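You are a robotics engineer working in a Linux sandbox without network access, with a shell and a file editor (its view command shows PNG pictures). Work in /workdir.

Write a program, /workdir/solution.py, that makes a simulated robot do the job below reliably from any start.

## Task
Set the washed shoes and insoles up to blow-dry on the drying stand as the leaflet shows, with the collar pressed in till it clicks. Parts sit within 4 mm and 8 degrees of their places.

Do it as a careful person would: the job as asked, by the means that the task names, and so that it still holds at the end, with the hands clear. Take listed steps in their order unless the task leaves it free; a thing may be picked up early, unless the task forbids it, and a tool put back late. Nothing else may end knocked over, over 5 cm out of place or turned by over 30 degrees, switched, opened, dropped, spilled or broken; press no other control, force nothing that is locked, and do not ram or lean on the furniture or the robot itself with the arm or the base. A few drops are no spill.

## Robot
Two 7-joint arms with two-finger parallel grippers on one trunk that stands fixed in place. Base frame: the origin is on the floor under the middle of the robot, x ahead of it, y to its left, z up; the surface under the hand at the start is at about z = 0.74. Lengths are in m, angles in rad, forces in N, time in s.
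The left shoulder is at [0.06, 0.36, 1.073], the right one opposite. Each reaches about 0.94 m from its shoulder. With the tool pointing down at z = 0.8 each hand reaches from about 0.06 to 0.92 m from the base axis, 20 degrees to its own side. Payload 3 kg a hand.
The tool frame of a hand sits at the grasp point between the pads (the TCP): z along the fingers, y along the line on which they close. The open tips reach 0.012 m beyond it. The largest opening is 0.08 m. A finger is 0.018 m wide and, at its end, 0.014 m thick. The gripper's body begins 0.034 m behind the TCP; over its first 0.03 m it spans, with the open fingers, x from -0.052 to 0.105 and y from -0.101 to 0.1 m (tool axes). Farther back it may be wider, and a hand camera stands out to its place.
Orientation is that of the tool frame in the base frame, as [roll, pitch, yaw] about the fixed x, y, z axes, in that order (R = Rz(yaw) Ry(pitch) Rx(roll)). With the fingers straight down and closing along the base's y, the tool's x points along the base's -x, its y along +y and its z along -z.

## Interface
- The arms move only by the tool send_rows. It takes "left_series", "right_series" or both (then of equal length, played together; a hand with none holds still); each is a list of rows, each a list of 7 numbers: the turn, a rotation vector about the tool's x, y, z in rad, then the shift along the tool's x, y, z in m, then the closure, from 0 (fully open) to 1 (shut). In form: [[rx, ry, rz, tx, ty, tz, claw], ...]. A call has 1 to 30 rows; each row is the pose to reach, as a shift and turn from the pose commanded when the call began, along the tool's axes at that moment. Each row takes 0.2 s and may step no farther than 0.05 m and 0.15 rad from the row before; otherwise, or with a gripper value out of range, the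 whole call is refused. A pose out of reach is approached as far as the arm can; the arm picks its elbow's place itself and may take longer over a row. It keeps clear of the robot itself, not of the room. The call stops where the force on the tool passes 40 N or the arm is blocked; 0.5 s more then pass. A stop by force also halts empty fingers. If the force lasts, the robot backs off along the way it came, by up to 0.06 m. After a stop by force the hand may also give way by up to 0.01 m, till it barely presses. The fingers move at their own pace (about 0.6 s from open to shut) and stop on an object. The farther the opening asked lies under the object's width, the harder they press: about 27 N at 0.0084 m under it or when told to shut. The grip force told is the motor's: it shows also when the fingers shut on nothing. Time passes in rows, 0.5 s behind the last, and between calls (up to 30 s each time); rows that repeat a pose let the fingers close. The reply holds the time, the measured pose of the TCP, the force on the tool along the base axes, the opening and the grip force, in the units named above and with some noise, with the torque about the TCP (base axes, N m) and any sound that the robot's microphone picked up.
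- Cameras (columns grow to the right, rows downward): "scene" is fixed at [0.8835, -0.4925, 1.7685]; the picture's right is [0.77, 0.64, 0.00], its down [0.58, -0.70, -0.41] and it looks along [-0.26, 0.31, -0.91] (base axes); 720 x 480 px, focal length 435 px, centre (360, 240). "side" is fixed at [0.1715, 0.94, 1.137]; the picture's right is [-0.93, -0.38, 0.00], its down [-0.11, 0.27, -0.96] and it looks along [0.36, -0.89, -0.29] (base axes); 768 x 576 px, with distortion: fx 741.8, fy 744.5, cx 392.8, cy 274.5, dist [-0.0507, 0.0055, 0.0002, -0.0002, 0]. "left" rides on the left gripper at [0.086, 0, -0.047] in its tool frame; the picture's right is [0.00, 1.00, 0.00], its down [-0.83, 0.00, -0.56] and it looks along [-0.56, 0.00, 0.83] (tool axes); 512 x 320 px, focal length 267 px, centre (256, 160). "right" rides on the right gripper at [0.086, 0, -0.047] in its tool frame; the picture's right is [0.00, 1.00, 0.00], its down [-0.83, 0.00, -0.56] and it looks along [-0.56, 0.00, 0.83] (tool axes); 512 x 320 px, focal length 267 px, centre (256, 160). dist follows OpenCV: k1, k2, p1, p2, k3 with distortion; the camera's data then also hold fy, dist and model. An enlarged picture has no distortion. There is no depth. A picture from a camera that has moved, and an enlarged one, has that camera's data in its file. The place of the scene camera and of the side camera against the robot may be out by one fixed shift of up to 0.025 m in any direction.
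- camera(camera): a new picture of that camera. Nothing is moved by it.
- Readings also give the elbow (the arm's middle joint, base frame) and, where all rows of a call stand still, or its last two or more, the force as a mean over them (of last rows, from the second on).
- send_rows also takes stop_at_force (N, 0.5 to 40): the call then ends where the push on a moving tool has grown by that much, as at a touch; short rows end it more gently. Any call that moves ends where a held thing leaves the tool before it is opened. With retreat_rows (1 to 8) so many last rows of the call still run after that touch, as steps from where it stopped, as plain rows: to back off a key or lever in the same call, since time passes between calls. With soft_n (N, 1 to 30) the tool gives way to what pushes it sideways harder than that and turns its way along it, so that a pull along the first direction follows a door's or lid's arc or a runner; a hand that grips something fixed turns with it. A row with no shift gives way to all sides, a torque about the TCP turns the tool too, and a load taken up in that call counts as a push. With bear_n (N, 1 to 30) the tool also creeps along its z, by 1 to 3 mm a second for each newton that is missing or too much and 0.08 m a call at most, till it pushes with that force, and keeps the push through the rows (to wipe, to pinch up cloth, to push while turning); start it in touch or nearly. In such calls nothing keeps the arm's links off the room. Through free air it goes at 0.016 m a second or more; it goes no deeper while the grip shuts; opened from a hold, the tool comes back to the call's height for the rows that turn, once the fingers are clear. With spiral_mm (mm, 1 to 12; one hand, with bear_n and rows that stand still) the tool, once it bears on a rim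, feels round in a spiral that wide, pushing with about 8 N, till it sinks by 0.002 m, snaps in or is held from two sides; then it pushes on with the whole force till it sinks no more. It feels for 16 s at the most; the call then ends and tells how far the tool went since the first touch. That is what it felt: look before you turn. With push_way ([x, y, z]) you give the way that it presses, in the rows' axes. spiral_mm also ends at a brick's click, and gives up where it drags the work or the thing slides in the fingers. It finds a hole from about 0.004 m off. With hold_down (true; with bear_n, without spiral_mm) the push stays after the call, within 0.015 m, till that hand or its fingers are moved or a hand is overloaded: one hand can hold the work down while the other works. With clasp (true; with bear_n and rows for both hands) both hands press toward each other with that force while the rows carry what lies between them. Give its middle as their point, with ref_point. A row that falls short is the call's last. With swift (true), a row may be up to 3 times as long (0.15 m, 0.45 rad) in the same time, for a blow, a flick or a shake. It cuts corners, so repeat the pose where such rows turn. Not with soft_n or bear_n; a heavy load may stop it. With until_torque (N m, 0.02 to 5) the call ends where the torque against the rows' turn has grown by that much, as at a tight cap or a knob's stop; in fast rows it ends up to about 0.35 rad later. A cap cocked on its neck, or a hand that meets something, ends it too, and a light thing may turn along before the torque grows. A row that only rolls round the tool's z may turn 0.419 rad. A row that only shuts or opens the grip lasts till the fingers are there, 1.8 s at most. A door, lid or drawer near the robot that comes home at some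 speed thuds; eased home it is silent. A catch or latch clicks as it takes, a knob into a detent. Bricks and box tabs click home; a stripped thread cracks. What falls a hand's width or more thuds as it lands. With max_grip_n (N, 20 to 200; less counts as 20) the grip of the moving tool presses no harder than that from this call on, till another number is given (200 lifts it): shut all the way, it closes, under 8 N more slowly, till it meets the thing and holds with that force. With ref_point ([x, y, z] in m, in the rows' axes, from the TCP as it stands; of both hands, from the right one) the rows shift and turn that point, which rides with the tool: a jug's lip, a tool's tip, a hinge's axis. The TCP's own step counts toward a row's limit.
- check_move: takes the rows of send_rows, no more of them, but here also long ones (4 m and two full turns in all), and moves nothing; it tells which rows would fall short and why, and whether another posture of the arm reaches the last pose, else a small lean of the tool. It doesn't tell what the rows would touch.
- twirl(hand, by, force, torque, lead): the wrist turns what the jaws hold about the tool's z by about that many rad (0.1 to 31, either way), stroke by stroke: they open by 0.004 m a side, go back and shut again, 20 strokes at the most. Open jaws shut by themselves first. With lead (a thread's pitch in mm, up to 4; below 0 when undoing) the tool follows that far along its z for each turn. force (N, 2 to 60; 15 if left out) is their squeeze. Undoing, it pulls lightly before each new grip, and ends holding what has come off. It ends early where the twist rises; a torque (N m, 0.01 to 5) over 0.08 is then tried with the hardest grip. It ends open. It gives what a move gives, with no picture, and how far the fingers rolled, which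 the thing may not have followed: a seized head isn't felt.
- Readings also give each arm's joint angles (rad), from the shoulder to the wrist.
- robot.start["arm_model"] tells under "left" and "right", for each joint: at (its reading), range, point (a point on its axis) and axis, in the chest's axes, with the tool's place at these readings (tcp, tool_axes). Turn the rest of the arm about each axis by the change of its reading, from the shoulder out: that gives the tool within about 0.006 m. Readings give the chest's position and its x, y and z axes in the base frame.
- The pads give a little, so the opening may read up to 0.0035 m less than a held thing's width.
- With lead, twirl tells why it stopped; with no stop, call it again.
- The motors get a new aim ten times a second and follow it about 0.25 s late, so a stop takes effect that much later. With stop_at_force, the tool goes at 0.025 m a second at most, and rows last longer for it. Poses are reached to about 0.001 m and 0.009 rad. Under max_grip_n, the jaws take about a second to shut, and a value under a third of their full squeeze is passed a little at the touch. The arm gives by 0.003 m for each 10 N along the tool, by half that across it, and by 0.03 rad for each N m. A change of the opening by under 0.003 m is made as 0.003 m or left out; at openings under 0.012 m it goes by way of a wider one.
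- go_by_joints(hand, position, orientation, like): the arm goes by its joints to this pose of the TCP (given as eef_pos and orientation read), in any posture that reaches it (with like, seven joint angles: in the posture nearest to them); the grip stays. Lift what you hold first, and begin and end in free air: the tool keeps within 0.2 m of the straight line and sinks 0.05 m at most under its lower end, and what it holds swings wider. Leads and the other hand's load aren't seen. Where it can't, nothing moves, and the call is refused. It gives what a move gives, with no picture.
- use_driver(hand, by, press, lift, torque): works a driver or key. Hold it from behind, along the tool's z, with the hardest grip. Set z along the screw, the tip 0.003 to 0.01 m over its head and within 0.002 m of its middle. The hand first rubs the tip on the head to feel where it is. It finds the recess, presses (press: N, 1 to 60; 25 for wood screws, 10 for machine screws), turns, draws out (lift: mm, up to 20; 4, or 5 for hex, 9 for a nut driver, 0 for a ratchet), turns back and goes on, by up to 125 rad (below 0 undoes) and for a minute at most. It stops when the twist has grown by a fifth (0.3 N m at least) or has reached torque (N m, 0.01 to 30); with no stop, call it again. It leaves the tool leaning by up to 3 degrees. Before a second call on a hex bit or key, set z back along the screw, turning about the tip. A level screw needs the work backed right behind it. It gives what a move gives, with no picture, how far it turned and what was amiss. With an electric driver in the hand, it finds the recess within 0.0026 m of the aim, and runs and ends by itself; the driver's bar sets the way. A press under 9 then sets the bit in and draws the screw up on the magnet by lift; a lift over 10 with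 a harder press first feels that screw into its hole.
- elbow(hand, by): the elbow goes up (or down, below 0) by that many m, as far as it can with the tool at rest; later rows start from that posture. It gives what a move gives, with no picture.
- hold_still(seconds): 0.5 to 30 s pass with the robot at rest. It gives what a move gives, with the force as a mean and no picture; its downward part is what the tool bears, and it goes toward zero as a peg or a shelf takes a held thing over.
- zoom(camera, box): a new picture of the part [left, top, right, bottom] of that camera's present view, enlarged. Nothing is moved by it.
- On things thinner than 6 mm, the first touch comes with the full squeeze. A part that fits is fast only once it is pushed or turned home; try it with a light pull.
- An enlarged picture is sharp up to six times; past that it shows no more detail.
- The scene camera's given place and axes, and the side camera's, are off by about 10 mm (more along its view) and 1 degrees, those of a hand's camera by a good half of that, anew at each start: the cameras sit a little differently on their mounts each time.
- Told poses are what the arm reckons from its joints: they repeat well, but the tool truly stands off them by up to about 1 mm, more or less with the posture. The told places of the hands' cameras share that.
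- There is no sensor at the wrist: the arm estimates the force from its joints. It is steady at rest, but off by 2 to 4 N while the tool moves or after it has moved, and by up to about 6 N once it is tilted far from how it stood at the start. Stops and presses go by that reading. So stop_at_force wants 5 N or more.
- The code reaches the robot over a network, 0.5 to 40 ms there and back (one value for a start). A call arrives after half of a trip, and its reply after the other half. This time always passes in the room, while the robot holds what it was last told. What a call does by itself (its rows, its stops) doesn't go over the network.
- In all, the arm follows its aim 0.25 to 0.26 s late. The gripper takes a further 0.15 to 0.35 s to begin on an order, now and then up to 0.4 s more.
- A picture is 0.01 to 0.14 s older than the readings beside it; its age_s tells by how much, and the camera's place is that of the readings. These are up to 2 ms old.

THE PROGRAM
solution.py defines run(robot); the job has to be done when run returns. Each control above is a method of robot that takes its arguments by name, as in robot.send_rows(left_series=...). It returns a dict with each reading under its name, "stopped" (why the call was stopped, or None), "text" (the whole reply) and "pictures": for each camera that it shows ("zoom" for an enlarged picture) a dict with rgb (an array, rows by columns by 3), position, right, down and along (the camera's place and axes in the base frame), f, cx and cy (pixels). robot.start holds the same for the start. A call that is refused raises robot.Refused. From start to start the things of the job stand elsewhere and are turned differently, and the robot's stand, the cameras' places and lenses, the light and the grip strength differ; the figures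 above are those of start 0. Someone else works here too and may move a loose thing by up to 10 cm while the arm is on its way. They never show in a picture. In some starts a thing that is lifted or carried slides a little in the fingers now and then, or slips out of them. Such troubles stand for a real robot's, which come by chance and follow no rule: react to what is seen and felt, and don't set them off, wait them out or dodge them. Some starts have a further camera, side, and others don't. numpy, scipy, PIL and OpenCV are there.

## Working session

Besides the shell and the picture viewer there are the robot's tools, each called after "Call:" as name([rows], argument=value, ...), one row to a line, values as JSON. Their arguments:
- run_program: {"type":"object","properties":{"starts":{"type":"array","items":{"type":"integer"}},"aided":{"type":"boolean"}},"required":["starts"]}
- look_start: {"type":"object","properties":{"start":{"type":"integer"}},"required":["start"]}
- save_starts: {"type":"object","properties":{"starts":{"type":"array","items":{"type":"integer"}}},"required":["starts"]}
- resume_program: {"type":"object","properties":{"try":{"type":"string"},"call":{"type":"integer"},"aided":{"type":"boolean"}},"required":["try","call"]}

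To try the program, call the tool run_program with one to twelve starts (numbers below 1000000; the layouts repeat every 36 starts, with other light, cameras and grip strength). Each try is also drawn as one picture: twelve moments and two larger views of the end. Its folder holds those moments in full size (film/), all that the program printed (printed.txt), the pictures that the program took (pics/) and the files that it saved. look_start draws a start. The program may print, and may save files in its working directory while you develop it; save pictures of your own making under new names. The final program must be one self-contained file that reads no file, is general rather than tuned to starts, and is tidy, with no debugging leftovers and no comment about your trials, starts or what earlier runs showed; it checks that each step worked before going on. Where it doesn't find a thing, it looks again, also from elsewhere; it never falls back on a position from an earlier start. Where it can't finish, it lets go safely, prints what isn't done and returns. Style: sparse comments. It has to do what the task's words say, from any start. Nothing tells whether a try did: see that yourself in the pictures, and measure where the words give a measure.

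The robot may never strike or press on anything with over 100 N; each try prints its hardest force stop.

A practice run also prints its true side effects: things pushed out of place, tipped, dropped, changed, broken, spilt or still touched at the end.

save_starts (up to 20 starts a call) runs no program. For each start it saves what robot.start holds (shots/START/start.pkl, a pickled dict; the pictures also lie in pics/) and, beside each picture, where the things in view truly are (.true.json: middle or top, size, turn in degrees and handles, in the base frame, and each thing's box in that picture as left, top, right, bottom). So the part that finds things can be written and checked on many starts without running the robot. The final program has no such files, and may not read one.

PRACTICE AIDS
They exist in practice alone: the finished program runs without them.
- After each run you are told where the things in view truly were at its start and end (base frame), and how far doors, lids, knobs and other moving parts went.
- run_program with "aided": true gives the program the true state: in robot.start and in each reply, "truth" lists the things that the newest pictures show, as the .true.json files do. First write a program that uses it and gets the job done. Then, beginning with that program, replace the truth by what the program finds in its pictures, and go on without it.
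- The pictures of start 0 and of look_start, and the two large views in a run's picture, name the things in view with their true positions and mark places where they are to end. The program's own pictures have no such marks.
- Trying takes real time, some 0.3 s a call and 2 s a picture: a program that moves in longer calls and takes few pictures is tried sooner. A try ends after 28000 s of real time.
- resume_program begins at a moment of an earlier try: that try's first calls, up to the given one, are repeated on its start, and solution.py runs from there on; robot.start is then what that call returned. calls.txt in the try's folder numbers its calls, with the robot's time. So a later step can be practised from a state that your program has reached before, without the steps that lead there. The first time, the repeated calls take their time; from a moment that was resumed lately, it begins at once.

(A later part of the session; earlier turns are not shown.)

```bash
cd /workdir && cat tmp/fs.py tmp/fp.py tmp/fq.py tmp/fq2.py; cat tools/tab.py; python3 tools/tab.py | head -150
```

```text
import sys; sys.path.insert(0,'/workdir/tools')
from fitdev import *
T,D,C=dataset('tmp/data1.pkl')
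FX=np.array([0,.08,.2,.35,.5,.65,.8,.9,.96,1])
def outline(x0,x1,w,n=48):
    a=np.arange(n)*2*np.pi/n
    k=len(w); aa=np.arange(1,k+1)*np.pi/(k+1)
    f=CubicSpline(np.r_[-aa[::-1]-0,0,aa,np.pi,][0:0].tolist()+np.r_[0,aa,np.pi,2*np.pi-aa[::-1],2*np.pi].tolist(),np.r_[0,w,0,-np.array(w)[::-1],0],bc_type='periodic')
    return np.c_[(x0+x1)/2+(x1-x0)/2*np.cos(a),f(a)]
def build(pz,bx0,bx1,by,bz,dz,hx,hy,hr,gx,gr,fx0,fx1,fy,w0,w1,w2,w3,w4,w5,w6,rx0,rx1,ry,rw,rh,cy,cg,ct,ch,c1,c2,cl,p1,p2,pw,pt,ph,ex,et,ey,eh,px,py):
    o=outline(fx0,fx1,[w0,w1,w2,w3,w4,w5,w6])
    parts=[block(-px,px,-py,py,[0,pz],'w'),block(bx0,bx1,-by,by,[pz,dz,bz],'kktt'),lathe([(gr,bz+.05),(0,bz+.05)],'k',at=(gx,0)),
           block(rx0,rx1,-rw,rw,[pz,rh],'w'),block(ex-et,ex+et,-ey,ey,[pz,eh],'w')]
    for s in(-1,1):
        parts+=[lathe([(hr,bz+.05),(0,bz+.05)],'k',at=(hx,s*hy)),
            ([np.c_[o[:,0]*k-80*(1-k),o[:,1]*k+s*fy,np.full(len(o),pz+.3)] for k in(1,0)],'f'),
            block(rx0,rx1,s*ry-rw,s*ry+rw,[pz,rh],'w')]
        parts+=[block(c-cl,c+cl,s*cy+t*cg,s*cy+t*(cg+ct),[pz,ch],'w') for c in(c1,c2) for t in(-1,1)]
        parts+=[block(c-pt,c+pt,s*cy-pw,s*cy+pw,[pz,ph],'w') for c in(p1,p2)]
    return Mesh(*parts)
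par=dict(pz=10,bx0=49,bx1=168,by=70,bz=40,dz=16,hx=68.5,hy=44,hr=10.3,gx=132,gr=23,fx0=-156,fx1=32,fy=44,w0=16,w1=27,w2=28.5,w3=30.5,w4=35.5,w5=33,w6=18,rx0=-141,rx1=30,ry=88,rw=1.5,rh=14,cy=103.5,cg=3,ct=3,ch=30,c1=-16,c2=-111,cl=12.5,p1=32,p2=-151,pw=6,pt=2,ph=40,ex=-163,et=2,ey=80,eh=32,px=170,py=115)
I=inst(T,D,'stand',0,'^stand')
if __name__=='__main__':
    free=[k for k in par if k not in('px','py')]
    par=fit(build,par,free,[I],C,rads=(2.5,2,1.5,1,1,.7,.7),fitcam=True,perview=0.5,step=5)
    print({a:(np.degrees(C[a][:3]).round(3),(C[a][3:]*1000).round(2)) for a in C})
    print(np.array([p['dc']*1000 for p in I['views'] if 'full' in p['tag']]).round(2))
    m=build(**par)
    mont([overlay(m,I,C,p,1.5) for p in I['views'] if re.search('(0_20|90_90|-90_55)_x[014]',p['tag'])][:6],2,'tmp/a.png')
import sys; sys.path.insert(0,'/workdir/tools')
from fitdev import *
T,D,C=dataset('tmp/data1.pkl')
C={'left':np.r_[np.radians([0.149,-0.402,-0.682]),np.array([1.14,2.28,-0.87])/1000],'right':np.r_[np.radians([0.109,-0.171,0.764]),np.array([1.86,-1.13,2.04])/1000]}
def joiner(r,r0,ch,R,z1,z2,h,rd,r2):
    return Mesh(lathe([(0,0),(r0,0),(r,ch),(r,z1),(R,z1),(R,z2),(r2,z2),(r2,h-ch),(r0,h),(rd,h),(0,h)],'wwwwwwwwwk'))
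def cart(R,z,a,b,h,rr,rd):
    return Mesh(lathe([(0,0),(R,0),(R,z),(0,z)],'l'),block(-a,a,-b,b,[z,h],'l'),*[lathe([(rd,z+.05),(0,z+.05)],'k',8,(rr*np.cos(t),rr*np.sin(t))) for t in np.arange(12)*np.pi/6])
def collar(r0,z0,R,h,ri,zs,r1):
    return Mesh(lathe([(r1,0),(r0,0),(r0,z0),(R,z0),(R,h),(ri,h),(ri,zs),(r1,zs),(r1,0)],'o'))
def spout(xs,R,z1,z2,r,zt,b,xn,rn,zn,zm):
    arc=np.linspace(0,np.pi/2,6)
    path=[(xs,z2,0,r)]+[(xs-b+b*np.cos(a),zt-b+b*np.sin(a),a,r) for a in arc]+[(xn+b-b*np.sin(a),zt-b+b*np.cos(a),a+np.pi/2,r) for a in arc]+[(xn,zm,np.pi,r),(xn,zn,np.pi,rn),(xn,zn,np.pi,0)]
    return Mesh(lathe([(0,0),(R,0),(R,z1),(R,z2),(0,z2)],'wwbb',at=(xs,0)),pipe(path,'b'))
out=[]
for name,k,pat,b,par,dof in [('joiner',0,'^joine0.*\\d@',joiner,dict(r=9.75,r0=9,ch=1,R=14.5,z1=24,z2=38,h=62,rd=7.5,r2=9.75),(1,1,0,0,0,0)),
  ('cartridge',0,'^cartr0.*\\d@',cart,dict(R=22,z=6,a=11,b=3,h=23,rr=16.5,rd=2.2),(1,1,0,0,0,1)),
  ('collar',0,'^colla0.*\\d@',collar,dict(r0=22.5,z0=8,R=28,h=40,ri=20,zs=12,r1=16),(1,1,0,0,0,0)),
  ('spout',1,'^spout1.*\\d@',spout,dict(xs=37.5,R=14,z1=24,z2=28,r=11,zt=46,b=13,xn=-40.5,rn=8,zn=0,zm=24),(1,1,0,0,0,1))]:
    I=inst(T,D,name,k,pat,dof)
    free=[k for k in par if k not in('xs',)]
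    par=fit(b,par,free,[I],C,rads=(3,2.5,2,1.5,1,1,.7,.7),perview=0.7,verbose=False)
    m=b(**par)
    out+=[overlay(m,I,C,p,1.0) for p in I['views'] if re.search('(90_25|-45_40|0_55|170_55)$',p['tag'])][:3]
mont(out,3,'tmp/a.png')
import sys; sys.path.insert(0,'/workdir/tools')
from fitdev import *
T,D,C=dataset('tmp/data1.pkl')
C={'left':np.r_[np.radians([0.149,-0.402,-0.682]),np.array([1.14,2.28,-0.87])/1000],'right':np.r_[np.radians([0.109,-0.171,0.764]),np.array([1.86,-1.13,2.04])/1000]}
S0=np.array([[[88,82,62,35,5,-35,-62,-81,-88],[0,16,27,27,27,31,26,14,0],[1,0,0,0,0,0,1,3,4]],
[[92.5,85,64,35,5,-35,-64,-84,-92.5],[0,17,29.5,29,29.5,33.3,28.5,15,0],[7,7,7,7,7,7,7,8,9]],
[[89,83,63,35,5,-35,-63,-83,-91],[0,15,26.5,27,28,31.5,27,14,0],[17,17,17,16,14,13,13,14,15]],
[[87,81,62,38,12,-30,-58,-76,-82],[0,14,25,26,26,27,22,11,0],[38,38,36,35,36,30,25,24,24]],
[[81,77,62,42,18,-5,-32,-46,-50],[0,11,21,22,24,22,19,10,0],[58,58,51,50,62,50,38,35,34]],
[[77,73,60,42,18,-5,-28,-38,-41],[0,9,18,20,22,18,14,8,0],[62,62,55,53,68,55,43,39,38]]],float).transpose(0,2,1)
def shoe_arr(p):
    S=S0.copy()
    for k,v in p.items(): S[int(k[1]),int(k[2]),int(k[3])]=v
    return S
def shoe(**p):
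    R=[mirrored(h) for h in shoe_arr(p)]
    m=Mesh(([np.tile([0,0,0.],(32,1)),*R,np.tile([10,0,42.],(32,1))],'wwwgggg'))
    m.sharp=m.label[m.E[:,2]]!=m.label[m.E[:,3]]
    return m
par={f'p{i}{j}{k}':S0[i,j,k] for i in range(6) for j in range(9) for k in range(3) if not(k==1 and j in(0,8))}
Is=[inst(T,D,'shoe',k,f'^shoe{k}.*\\d@',(0,0,0,0,0,0)) for k in(0,1)]
par=fit(shoe,par,list(par),Is,C,rads=(8,6,5,4,3,3,2,2),perview=0.7,verbose=True,prior=30,step=3)
for I in Is: I['dof']=(1,1,0,0,0,1)
fit(shoe,par,[],Is,C,rads=(2,1.5,1),perview=0.7,verbose=True,prior=30,step=3)
par=fit(shoe,par,list(par),[dict(I,dof=(0,)*6) for I in Is],C,rads=(3,2,2,1.5,1.5,1,1),perview=0.7,verbose=True,prior=30,step=3)
m=shoe(**par); print(repr(shoe_arr(par).transpose(0,2,1).round(1).tolist())); np.save('tmp/shoe.npy',shoe_arr(par))
mont([overlay(m,I,C,p,1.0) for I in Is for p in I['views']][:18],3,'tmp/a.png')
import sys; sys.path.insert(0,'/workdir/tools')
from fitdev import *
T,D,C=dataset('tmp/data1.pkl')
C={'left':np.r_[np.radians([0.149,-0.402,-0.682]),np.array([1.14,2.28,-0.87])/1000],'right':np.r_[np.radians([0.109,-0.171,0.764]),np.array([1.86,-1.13,2.04])/1000]}
S0=np.array([[[88,82,62,35,5,-35,-62,-81,-88],[0,16,27,27,27,31,26,14,0],[1,0,0,0,0,0,1,3,4]],
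[[92.5,85,64,35,5,-35,-64,-84,-92.5],[0,17,29.5,29,29.5,33.3,28.5,15,0],[7,7,7,7,7,7,7,8,9]],
[[89,83,63,35,5,-35,-63,-83,-91],[0,15,26.5,27,28,31.5,27,14,0],[17,17,17,16,14,13,13,14,15]],
[[87,81,62,38,12,-30,-58,-76,-82],[0,14,25,26,26,27,22,11,0],[38,38,36,35,36,30,25,24,24]],
[[81,77,62,42,18,-5,-32,-46,-50],[0,11,21,22,24,22,19,10,0],[58,58,51,50,62,50,38,35,34]],
[[77,73,60,42,18,-5,-28,-38,-41],[0,9,18,20,22,18,14,8,0],[62,62,55,53,68,55,43,39,38]]],float).transpose(0,2,1)
def shoe_arr(p):
    S=S0.copy()
    for k,v in p.items(): S[int(k[1]),int(k[2]),int(k[3])]=v
    return S
def shoe(**p):
    R=[mirrored(h) for h in shoe_arr(p)]
    m=Mesh(([np.tile([0,0,0.],(32,1)),*R,np.tile([10,0,42.],(32,1))],'wwwgggg'))
    m.sharp=m.label[m.E[:,2]]!=m.label[m.E[:,3]]
    return m
S1=np.load('tmp/shoe.npy'); S0[2:]=S1[2:]
S0[0]=np.array([[90,83,64,35,5,-35,-63,-82,-89],[0,18,28,27.5,28,31.5,27,14,0],[1,0,0,0,0,0,2,7,10]]).T
S0[1]=np.array([[92.5,85,65,35,5,-35,-65,-85,-92.5],[0,19.5,30,29,29.5,33.3,29,15.5,0],[6,6,6,7,8,9,10,15,18]]).T
par={f'p{i}{j}{k}':S0[i,j,k] for i in range(6) for j in range(9) for k in range(3) if not(k==1 and j in(0,8))}
Is=[inst(T,D,'shoe',k,f'^shoe{k}.*\\d@',(0,0,0,0,0,0)) for k in(0,1)]
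Is[0]['R']=rz(np.radians(86.38))
free=[k for k in par if not(k[1]=='0' and k[3]=='2' and k[2] in '12345')]
par=fit(shoe,par,free,Is,C,rads=(1.2,1.2,1.2,1,1,1,1,1),perview=0.7,verbose=True,prior=100,step=3)
m=shoe(**par); print(repr(shoe_arr(par).transpose(0,2,1).round(1).tolist())); np.save('tmp/shoe2.npy',shoe_arr(par))
out=[overlay(m,I,C,p,1.0) for I in Is for p in I['views']]
out=[out[i] for i in (0,3,4,7,10,14)]
def dryer(r0,z1,r1,r2,r3,z4,r4,r5,r6,h,hz,ha,hr,hl,c0,c1,cr):
    body=lathe([(0,0),(r0,0),(r0,z1),(r1,z1+.5),(r2,62),(r3,90),(r4,z4),(r5,126),(r6,135.5),(10,h-1.2),(0,h)],'mmmwwwpppp')
    handle=lathe([(hr,20),(hr,c0),(cr,c0),(cr,c1),(hr,c1),(hr,hl),(0,hl)],'pcccpp',16)
    return Mesh(body,turned(handle,Rot.from_euler('y',90-ha,degrees=True).as_matrix(),(0,0,hz)))
par=dict(r0=19.5,z1=30,r1=20.5,r2=25,r3=27.5,z4=114,r4=28,r5=27.5,r6=21,h=140,hz=94,ha=3,hr=13,hl=113,c0=63,c1=103,cr=17)
I=inst(T,D,'hair',0,'^hair0.*\\d@',(1,)*6); R0=I['R']; I['o']=I['o']+R0@np.array([-.041,.072,.020]); I['R']=R0@Rot.from_euler('x',85,degrees=True).as_matrix()@rz(np.radians(-4))
fit(dryer,par,[],[I],C,rads=(6,5,4,3,2),perview=0.5,verbose=False)
par=fit(dryer,par,list(par),[I],C,rads=(3,2,2,1.5,1,1),perview=0.5)
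out+=[overlay(dryer(**par),I,C,p,1.0) for p in I['views']][:6]
O=np.array([(-83,17),(-80,27),(-68,37),(-52,41),(-28,41),(-2,44),(22,55),(40,59),(56,61),(68,59),(78,53),(82.5,42),(80,32),(72,20),(60,9),(45,2),(30,0),(-55,0),(-68,3),(-79,9)],float)
t=np.roll(O,-1,0)-np.roll(O,1,0); Nn=t[:,::-1]*[-1,1]/np.linalg.norm(t,axis=1)[:,None]
def oline(p): return O+Nn*np.array([p[f'd{i}'] for i in range(len(O))])[:,None]
def insole(t,**p):
    o=oline(p); c=np.tile([0,25.],(len(o),1))
    return Mesh(([np.c_[q[:,0],np.full(len(o),y),q[:,1]] for q,y in((c,-t),(o,-t),(o,t),(c,t))],'nen'))
def rack(pz,cy,cg,ct,ch,c1,c2,cl,p1,p2,pw,pt,ph):
    parts=[block(-100,100,-32,32,[0,pz],'d')]
    for s in(-1,1):
        parts+=[block(c-cl,c+cl,s*cy+t*cg,s*cy+t*(cg+ct),[pz,ch],'d') for c in(c1,c2) for t in(-1,1)]
        parts+=[block(c-pt,c+pt,s*cy-pw,s*cy+pw,[pz,ph],'d') for c in(p1,p2)]
    return Mesh(*parts)
rp=dict(pz=10,cy=20,cg=3.4,ct=3,ch=30,c1=-50,c2=45,cl=12,p1=91,p2=-91,pw=6,pt=1.5,ph=40)
K=inst(T,D,'insole holder',0,'^rack.*\\d@')
Is=[inst(T,D,'washed insole',k,'^rack.*\\d@',(1,)*6,z=0.75) for k in(0,1)]
par=dict(t=2,**{f'd{i}':0 for i in range(len(O))})
K['occ']=[(insole(**par),I['o'],I['R']) for I in Is]
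rp=fit(rack,rp,list(rp),[K],C,rads=(2,1.5,1,1),perview=0.5,verbose=False)
for it in range(2):
  for k in(0,1): Is[k]['occ']=[(rack(**rp),K['o'],K['R']),(insole(**par),Is[1-k]['o'],Is[1-k]['R'])]
  par=fit(insole,par,[k for k in par if k not in('d16','d17')] if it else [],Is,C,rads=(2.5,2,1.5,1,1),perview=0.5,prior=20)
print(oline(par).round(1).tolist())
for I in Is: print('in rack',(K['R'].T@(I['o']-K['o'])*1000).round(2),Rot.from_matrix(K['R'].T@I['R']).as_euler('xyz',degrees=True))
out+=[overlay(insole(**par),I,C,p,1.0) for I in Is for p in I['views'][3:6]]
mont(out,3,'tmp/a.png')
import json, glob, pickle, sys
import numpy as np
rows={}
for s in sorted(int(p.split('/')[1]) for p in glob.glob('shots/*')):
    things={}
    for f in glob.glob(f'shots/{s}/pics/*.true.json'):
        for t in json.load(open(f))['things']:
            things[(t['name'],tuple(t['centre']))]=t
    st=pickle.load(open(f'shots/{s}/start.pkl','rb'))
    print('start',s,'chest',st['chest position'],st['chest axes'][0],'L',st['left_eef_pos'],st['left_orientation'],'R',st['right_eef_pos'],st['right_orientation'],{k:(v['rgb'].shape[:2],v['f']) for k,v in st['pictures'].items()})
    print('    sh', st['arm_model']['left']['point'][0], st['arm_model']['right']['point'][0], 'scene', st['pictures']['scene']['position'], 'side', st['pictures'].get('side',{}).get('position'))
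    for (n,c),t in things.items():
        rows.setdefault(n,[]).append((s,c,t['yaw'],t['tilt'],t['size'],t['foot_top_z'],{k:v for k,v in t.items() if k not in('name','centre','size','yaw','tilt','foot_top_z','box')}))
for n,r in rows.items():
    print(n)
    for x in r: print('  ',x[0],x[1],x[2],x[3],x[4] if n in('travel hair dryer',) else '',x[6] or '')
start 0 chest [0.0001, -0.0, 1.0729] [1.0, 0.0004, 0.0] L [0.5088, 0.1775, 1.0412] [3.142, 0.0, 3.141] R [0.6086, -0.2202, 1.0249] [3.141, 0.0, -3.14] {'scene': ((480, 720), 435.0), 'right': ((320, 512), 266.7), 'left': ((320, 512), 266.7), 'side': ((576, 768), 741.8)}
    sh [0.06, 0.36, 0.0] [0.06, -0.36, 0.0] scene [ 0.8835 -0.4925  1.7685] side [0.1715 0.94   1.137 ]
start 1 chest [-0.0001, 0.0001, 1.0729] [1.0, 0.0004, 0.0] L [0.5967, 0.1016, 1.0789] [3.141, 0.0, -3.142] R [0.4956, -0.3314, 1.0775] [-3.14, 0.0, -3.138] {'scene': ((480, 720), 505.5), 'right': ((320, 512), 266.7), 'left': ((320, 512), 266.7), 'side': ((576, 768), 758.6)}
    sh [0.06, 0.36, 0.0] [0.06, -0.36, 0.0] scene [0.2444 0.636  1.4338] side [0.0172 1.3654 1.5893]
start 2 chest [0.0001, 0.0001, 1.0729] [1.0, 0.0, 0.0] L [0.5642, 0.1496, 1.0438] [3.142, 0.002, -3.139] R [0.4723, -0.2661, 1.0807] [3.141, 0.0, 3.142] {'scene': ((480, 720), 496.8), 'right': ((320, 512), 266.7), 'left': ((320, 512), 266.7), 'side': ((576, 768), 748.0)}
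    sh [0.06, 0.36, 0.0] [0.06, -0.36, 0.0] scene [0.8819 0.6409 1.5728] side [0.0858 0.8029 1.0867]
start 3 chest [-0.0, 0.0, 1.073] [1.0, 0.0, 0.0] L [0.6381, 0.2379, 1.0045] [-3.142, 0.0, -3.14] R [0.5157, -0.2038, 1.0327] [-3.141, 0.0, -3.141] {'scene': ((480, 720), 419.1), 'right': ((320, 512), 266.7), 'left': ((320, 512), 266.7), 'side': ((576, 768), 666.6)}
    sh [0.06, 0.36, 0.0] [0.06, -0.36, 0.0] scene [0.8757 0.5085 1.6426] side [0.2665 0.9438 1.1262]
start 4 chest [-0.0, -0.0, 1.0732] [1.0, 0.0, 0.0] L [0.5462, 0.2284, 1.0854] [-3.142, 0.0, -3.141] R [0.4924, -0.2745, 1.0849] [-3.14, -0.002, -3.14] {'scene': ((480, 720), 470.7), 'right': ((320, 512), 266.7), 'left': ((320, 512), 266.7), 'side': ((576, 768), 709.0)}
    sh [0.06, 0.36, 0.0] [0.06, -0.36, 0.0] scene [0.9026 0.6251 1.5381] side [0.0562 0.6975 1.2084]
start 5 chest [0.0001, 0.0, 1.0727] [1.0, 0.0004, 0.0] L [0.5037, 0.2897, 1.0481] [-3.142, 0.0, 3.141] R [0.4941, -0.1569, 1.0867] [3.141, -0.002, -3.14] {'scene': ((480, 720), 659.4), 'right': ((320, 512), 266.7), 'left': ((320, 512), 266.7), 'side': ((576, 768), 665.7)}
    sh [0.06, 0.36, 0.0] [0.06, -0.36, 0.0] scene [0.9296 1.201  1.6979] side [0.0325 0.8185 1.1901]
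start 6 chest [-0.0001, -0.0001, 1.0729] [1.0, 0.0004, 0.0] L [0.4775, 0.2139, 1.0868] [-3.141, 0.0, 3.142] R [0.4761, -0.2689, 1.0232] [3.141, 0.0, -3.14] {'scene': ((480, 720), 421.9), 'right': ((320, 512), 266.7), 'left': ((320, 512), 266.7), 'side': ((576, 768), 758.6)}
    sh [0.06, 0.36, 0.0] [0.06, -0.36, 0.0] scene [0.7658 0.7231 1.5744] side [-0.1853  1.4748  1.334 ]
start 7 chest [-0.0, 0.0001, 1.0731] [1.0, 0.0004, 0.0] L [0.4785, 0.0814, 1.0177] [-3.14, 0.002, -3.14] R [0.5744, -0.338, 1.0404] [3.141, 0.0, -3.14] {'scene': ((480, 720), 413.1), 'right': ((320, 512), 266.7), 'left': ((320, 512), 266.7), 'side': ((576, 768), 630.5)}
    sh [0.06, 0.36, 0.0] [0.06, -0.36, 0.0] scene [0.9629 0.5478 1.6318] side [0.0974 0.6779 1.2656]
start 8 chest [-0.0001, 0.0, 1.0731] [1.0, 0.0004, 0.0] L [0.5793, 0.2701, 1.0779] [-3.141, 0.0, -3.14] R [0.6332, -0.2456, 1.0475] [3.14, -0.002, -3.14] {'scene': ((480, 720), 659.4), 'right': ((320, 512), 266.7), 'left': ((320, 512), 266.7), 'side': ((576, 768), 719.4)}
    sh [0.06, 0.36, 0.0] [0.06, -0.36, 0.0] scene [0.1384 0.9668 1.7654] side [-0.0234  0.7983  1.119 ]
start 9 chest [-0.0001, 0.0002, 1.0729] [1.0, 0.0004, 0.0] L [0.4065, 0.0567, 1.0821] [-3.138, 0.002, -3.14] R [0.5338, -0.4252, 1.0421] [-3.141, 0.0, -3.14] {'scene': ((480, 720), 419.6), 'right': ((320, 512), 266.7), 'left': ((320, 512), 266.7), 'side': ((576, 768), 611.6)}
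    sh [0.06, 0.36, 0.0] [0.06, -0.36, 0.0] scene [0.7555 0.6631 1.5836] side [0.1061 0.744  1.195 ]
start 10 chest [0.0002, -0.0, 1.073] [1.0, 0.0004, 0.0] L [0.5839, 0.2433, 1.0032] [-3.141, 0.002, -3.14] R [0.5482, -0.2874, 1.0929] [-3.141, 0.0, 3.141] {'scene': ((480, 720), 472.9), 'right': ((320, 512), 266.7), 'left': ((320, 512), 266.7), 'side': ((576, 768), 754.2)}
    sh [0.06, 0.36, 0.0] [0.06, -0.36, 0.0] scene [0.9748 0.6887 1.5868] side [0.0294 0.7606 1.2704]
start 11 chest [0.0001, -0.0001, 1.073] [1.0, 0.0004, 0.0] L [0.6277, 0.2544, 1.0207] [-3.141, 0.0, -3.14] R [0.5344, -0.1989, 1.0055] [3.142, 0.0, -3.14] {'scene': ((480, 720), 659.4), 'right': ((320, 512), 266.7), 'left': ((320, 512), 266.7), 'side': ((576, 768), 758.6)}
    sh [0.06, 0.36, 0.0] [0.06, -0.36, 0.0] scene [-0.3955  1.4972  2.1591] side [0.2042 1.2138 1.1701]
drying stand
   0 (0.454, 0.006, 0.761) 167.0 0  
   1 (0.676, -0.043, 0.761) -94.0 0  
   2 (0.727, -0.035, 0.761) -91.0 0  
   3 (0.628, 0.055, 0.761) -89.0 0  
   4 (0.749, -0.039, 0.761) -81.0 0  
   5 (0.733, 0.126, 0.761) -89.0 0  
   6 (0.788, 0.129, 0.761) -90.0 0  
   7 (0.753, 0.018, 0.761) -91.0 0  
   8 (0.554, 0.13, 0.761) -179.0 0  
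   9 (0.623, 0.01, 0.761) -90.0 0  
   10 (0.677, -0.016, 0.761) 15.0 0  
   11 (0.551, 0.076, 0.761) -7.0 0  
washed green shoe
   0 (0.485, 0.389, 0.774) 102.0 0  
   0 (0.514, 0.221, 0.774) 5.0 0  
   1 (0.442, 0.276, 0.774) 86.0 0  
   1 (0.639, 0.277, 0.774) -63.0 0  
   2 (0.507, 0.276, 0.774) -135.0 0  
   2 (0.697, 0.286, 0.774) -69.0 0  
   3 (0.455, 0.346, 0.774) -42.0 0  
   3 (0.625, 0.352, 0.774) -85.0 0  
   4 (0.601, 0.28, 0.774) 116.0 0  
   4 (0.75, 0.288, 0.774) -84.0 0  
   5 (0.466, 0.356, 0.774) 3.0 0  
   5 (0.718, 0.459, 0.774) -95.0 0  
   6 (0.615, 0.445, 0.774) 117.0 0  
   6 (0.755, 0.418, 0.774) -97.0 0  
   7 (0.477, 0.273, 0.774) 11.0 0  
   7 (0.674, 0.375, 0.774) 54.0 0  
   8 (0.357, 0.423, 0.774) 146.0 0  
   8 (0.642, 0.391, 0.774) -92.0 0  
   9 (0.513, 0.317, 0.774) -99.0 0  
   9 (0.854, 0.365, 0.774) 97.0 0  
   10 (0.728, 0.472, 0.774) 154.0 0  
   10 (0.682, 0.261, 0.774) 120.0 0  
   11 (0.536, 0.378, 0.774) -126.0 0  
   11 (0.733, 0.333, 0.774) -79.0 0  
washed insole
   0 (0.673, 0.359, 0.782) -83.0 3  
   0 (0.712, 0.363, 0.782) -83.0 3  
   1 (0.764, 0.294, 0.782) -93.0 3  
   1 (0.804, 0.292, 0.782) -93.0 3  
   2 (0.816, 0.253, 0.782) -89.0 3  
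   2 (0.856, 0.254, 0.782) -89.0 3  
   3 (0.716, 0.365, 0.782) -90.0 3  
   3 (0.756, 0.365, 0.782) -90.0 3  
   4 (0.822, 0.296, 0.782) -91.0 3  
   4 (0.862, 0.295, 0.782) -91.0 3  
   5 (0.827, 0.415, 0.782) -88.0 3  
   5 (0.867, 0.416, 0.782) -88.0 3  
   6 (0.844, 0.432, 0.782) -93.0 3  
   6 (0.884, 0.43, 0.782) -93.0 3  
   7 (0.869, 0.342, 0.782) -85.0 3  
   7 (0.908, 0.345, 0.782) -85.0 3  
   8 (0.73, 0.396, 0.782) -86.0 3  
   8 (0.77, 0.399, 0.782) -86.0 3  
   9 (0.72, 0.304, 0.782) -90.0 3  
   9 (0.76, 0.303, 0.782) -90.0 3  
   10 (0.866, 0.315, 0.782) -92.0 3  
   10 (0.906, 0.313, 0.782) -92.0 3  
   11 (0.817, 0.401, 0.782) -90.0 3  
   11 (0.857, 0.4, 0.782) -90.0 3  
pipe joiner
   0 (0.561, -0.199, 0.771) 19.0 0  
   0 (0.362, -0.224, 0.771) -17.0 0  
   1 (0.627, -0.291, 0.771) 7.0 0  
   1 (0.45, -0.309, 0.771) 118.0 0  
   2 (0.454, -0.32, 0.771) -40.0 0  
   2 (0.542, 0.037, 0.771) 123.0 0  
   3 (0.576, -0.216, 0.771) -150.0 0  
   3 (0.499, -0.254, 0.771) 63.0 0  
   4 (0.551, -0.071, 0.771) -138.0 0  
   4 (0.55, -0.388, 0.771) 38.0 0  
   5 (0.643, -0.151, 0.771) 50.0 0  
   5 (0.648, -0.268, 0.771) -163.0 0  
   6 (0.701, -0.4, 0.771) -39.0 0  
   6 (0.498, -0.044, 0.771) -168.0 0  
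   7 (0.691, -0.467, 0.771) 16.0 0  
   7 (0.56, -0.288, 0.771) 100.0 0  
   8 (0.509, -0.111, 0.771) 98.0 0  
   8 (0.403, -0.12, 0.771) 88.0 0  
   9 (0.744, -0.432, 0.771) 26.0 0  
   9 (0.466, 0.051, 0.771) -46.0 0  
   10 (0.518, -0.289, 0.771) 103.0 0  
   10 (0.562, -0.241, 0.771) -177.0 0  
   11 (0.751, -0.331, 0.771) -120.0 0  
   11 (0.537, -0.233, 0.771) -144.0 0  
air spout
   0 (0.573, -0.433, 0.768) -80.0 0  
   0 (0.717, -0.106, 0.768) -76.0 0  
   1 (0.588, -0.534, 0.768) -28.0 0  
   1 (0.467, -0.064, 0.768) 178.0 0  
   2 (0.638, -0.35, 0.768) 144.0 0  
   2 (0.887, -0.466, 0.768) 172.0 0  
   3 (0.386, -0.192, 0.768) 3.0 0  
   3 (0.663, -0.268, 0.768) 93.0 0  
   4 (0.654, -0.336, 0.768) -71.0 0  
   4 (0.736, -0.327, 0.768) -112.0 0  
   5 (0.783, -0.276, 0.768) 114.0 0  
   5 (0.749, -0.113, 0.768) -89.0 0  
   6 (0.629, -0.154, 0.768) 37.0 0  
   6 (0.789, -0.318, 0.768) -76.0 0  
   7 (0.7, -0.256, 0.768) -118.0 0  
   7 (0.702, -0.346, 0.768) -177.0 0  
   8 (0.451, -0.227, 0.768) -11.0 0  
   8 (0.588, -0.103, 0.768) -55.0 0  
   9 (0.644, -0.254, 0.768) 92.0 0  
   9 (0.434, -0.227, 0.768) -82.0 0  
   10 (0.595, -0.438, 0.768) 71.0 0  
   10 (0.714, -0.241, 0.768) 31.0 0  
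   11 (0.806, 0.023, 0.768) -134.0 0  
   11 (0.525, -0.127, 0.768) -176.0 0  
scent cartridge
   0 (0.513, -0.264, 0.751) -13.0 0  
   1 (0.538, -0.296, 0.751) 53.0 0  
   2 (0.638, -0.456, 0.751) -72.0 0  
   3 (0.364, -0.265, 0.751) -36.0 0  
   4 (0.436, -0.193, 0.751) 66.0 0  
   5 (0.572, -0.117, 0.751) -109.0 0  
   6 (0.588, -0.27, 0.751) 68.0 0  
   7 (0.853, -0.436, 0.751) 152.0 0  
   8 (0.56, -0.239, 0.751) -124.0 0  
   9 (0.59, -0.424, 0.751) 175.0 0  
   10 (0.685, -0.326, 0.751) -96.0 0  
   11 (0.639, -0.166, 0.751) -171.0 0  
```

View /workdir/start0/pics/000_scene.png

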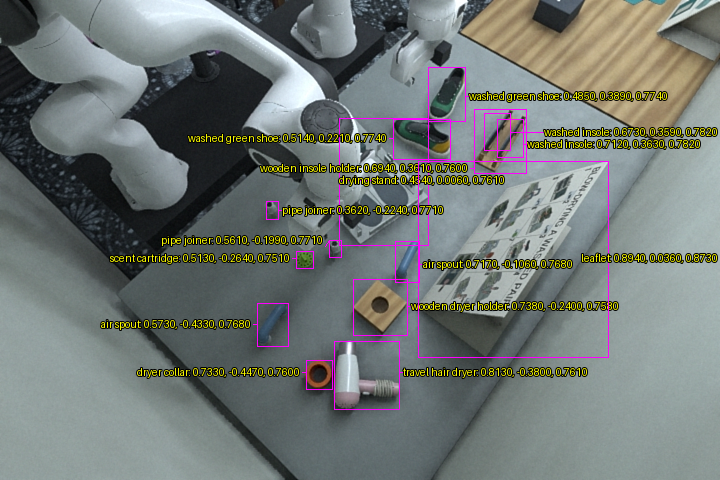

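```bash
cd /workdir && python3 tools/tab.py | tail -n +151 | head -80; cat tools/mont.py; python3 tools/mont.py tmp/a.png 3 0.9 shots/{0,1,2,3,4,5,6,7,8,9,10,11}/pics/*scene.png; ls shots/0/pics; ls runs
```

```text
travel hair dryer
   0 (0.813, -0.38, 0.761) 40.0 85 [0.141, 0.056, 0.14] 
   1 (0.765, -0.454, 0.761) 96.0 85 [0.141, 0.056, 0.14] 
   2 (0.847, -0.333, 0.817) -82.0 2 [0.141, 0.056, 0.14] 
   3 (0.762, -0.275, 0.817) -117.0 2 [0.141, 0.056, 0.14] 
   4 (0.903, -0.373, 0.761) 73.0 85 [0.141, 0.056, 0.14] 
   5 (0.975, -0.281, 0.762) -34.0 85 [0.141, 0.056, 0.14] 
   6 (0.774, -0.105, 0.762) 14.0 85 [0.141, 0.056, 0.14] 
   7 (0.842, -0.311, 0.761) 37.0 85 [0.141, 0.056, 0.14] 
   8 (0.731, -0.196, 0.817) -102.0 2 [0.141, 0.056, 0.14] 
   9 (0.733, -0.319, 0.783) 127.0 85 [0.141, 0.056, 0.14] 
   10 (0.875, -0.322, 0.761) 12.0 85 [0.141, 0.056, 0.14] 
   11 (0.85, -0.172, 0.817) -87.0 2 [0.141, 0.056, 0.14] 
dryer collar
   0 (0.733, -0.447, 0.76) 90.0 0  
   1 (0.591, -0.429, 0.76) -85.0 0  
   2 (0.516, -0.164, 0.76) -56.0 0  
   3 (0.427, 0.084, 0.76) 47.0 0  
   4 (0.755, -0.499, 0.76) -135.0 0  
   5 (0.566, -0.322, 0.76) -137.0 0  
   6 (0.705, -0.27, 0.76) -88.0 0  
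   7 (0.461, -0.159, 0.76) -56.0 0  
   8 (0.673, -0.371, 0.76) -40.0 0  
   9 (0.518, -0.322, 0.76) 58.0 0  
   10 (0.813, -0.489, 0.76) 121.0 0  
   11 (0.736, -0.189, 0.76) -158.0 0  
wooden dryer holder
   0 (0.738, -0.24, 0.758) -90.0 0  
   1 (0.738, -0.29, 0.758) -90.0 0  
   3 (0.782, -0.235, 0.758) -117.0 0  
   7 (0.839, -0.239, 0.758) -90.0 0  
   8 (0.74, -0.152, 0.758) -102.0 0  
   9 (0.747, -0.249, 0.758) -90.0 0  
   11 (0.847, -0.127, 0.758) -87.0 0  
wooden insole holder
   0 (0.694, 0.361, 0.76) -83.0 0  
   1 (0.785, 0.293, 0.76) -93.0 0  
   2 (0.838, 0.253, 0.76) -89.0 0  
   3 (0.738, 0.365, 0.76) -90.0 0  
   8 (0.751, 0.397, 0.76) -86.0 0  
   10 (0.888, 0.314, 0.76) -92.0 0  
   11 (0.839, 0.401, 0.76) -90.0 0  
leaflet
   0 (0.894, 0.036, 0.873) -88.0 0  
   1 (0.917, -0.04, 0.873) -90.0 0  
   3 (0.93, 0.08, 0.873) -90.0 0  
   11 (1.014, 0.16, 0.873) -92.0 0  
import sys, numpy as np, cv2
def mont(files, cols, out, scale=1.0, labels=None):
    ims=[cv2.imread(f) if isinstance(f,str) else f for f in files]
    ims=[cv2.resize(i,None,fx=scale,fy=scale,interpolation=cv2.INTER_AREA if scale<1 else cv2.INTER_CUBIC) for i in ims]
    h=max(i.shape[0] for i in ims); w=max(i.shape[1] for i in ims)
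    rows=(len(ims)+cols-1)//cols
    M=np.zeros((rows*h,cols*w,3),np.uint8)
    for k,i in enumerate(ims):
        r,c=divmod(k,cols)
        M[r*h:r*h+i.shape[0],c*w:c*w+i.shape[1]]=i
        lab = labels[k] if labels else (files[k][-32:] if isinstance(files[k],str) else str(k))
        cv2.putText(M,lab,(c*w+4,r*h+14),cv2.FONT_HERSHEY_SIMPLEX,0.45,(0,255,255),1)
    cv2.imwrite(out,M)
if __name__=='__main__':
    mont(sys.argv[4:],int(sys.argv[2]),sys.argv[1],float(sys.argv[3]))
000_left.json
000_left.png
000_left.true.json
000_right.json
000_right.png
000_right.true.json
000_scene.json
000_scene.png
000_scene.true.json
000_side.json
000_side.png
000_side.true.json
001_start0
003_start0
004_start0
005_start1
006_start1
007_start1
```

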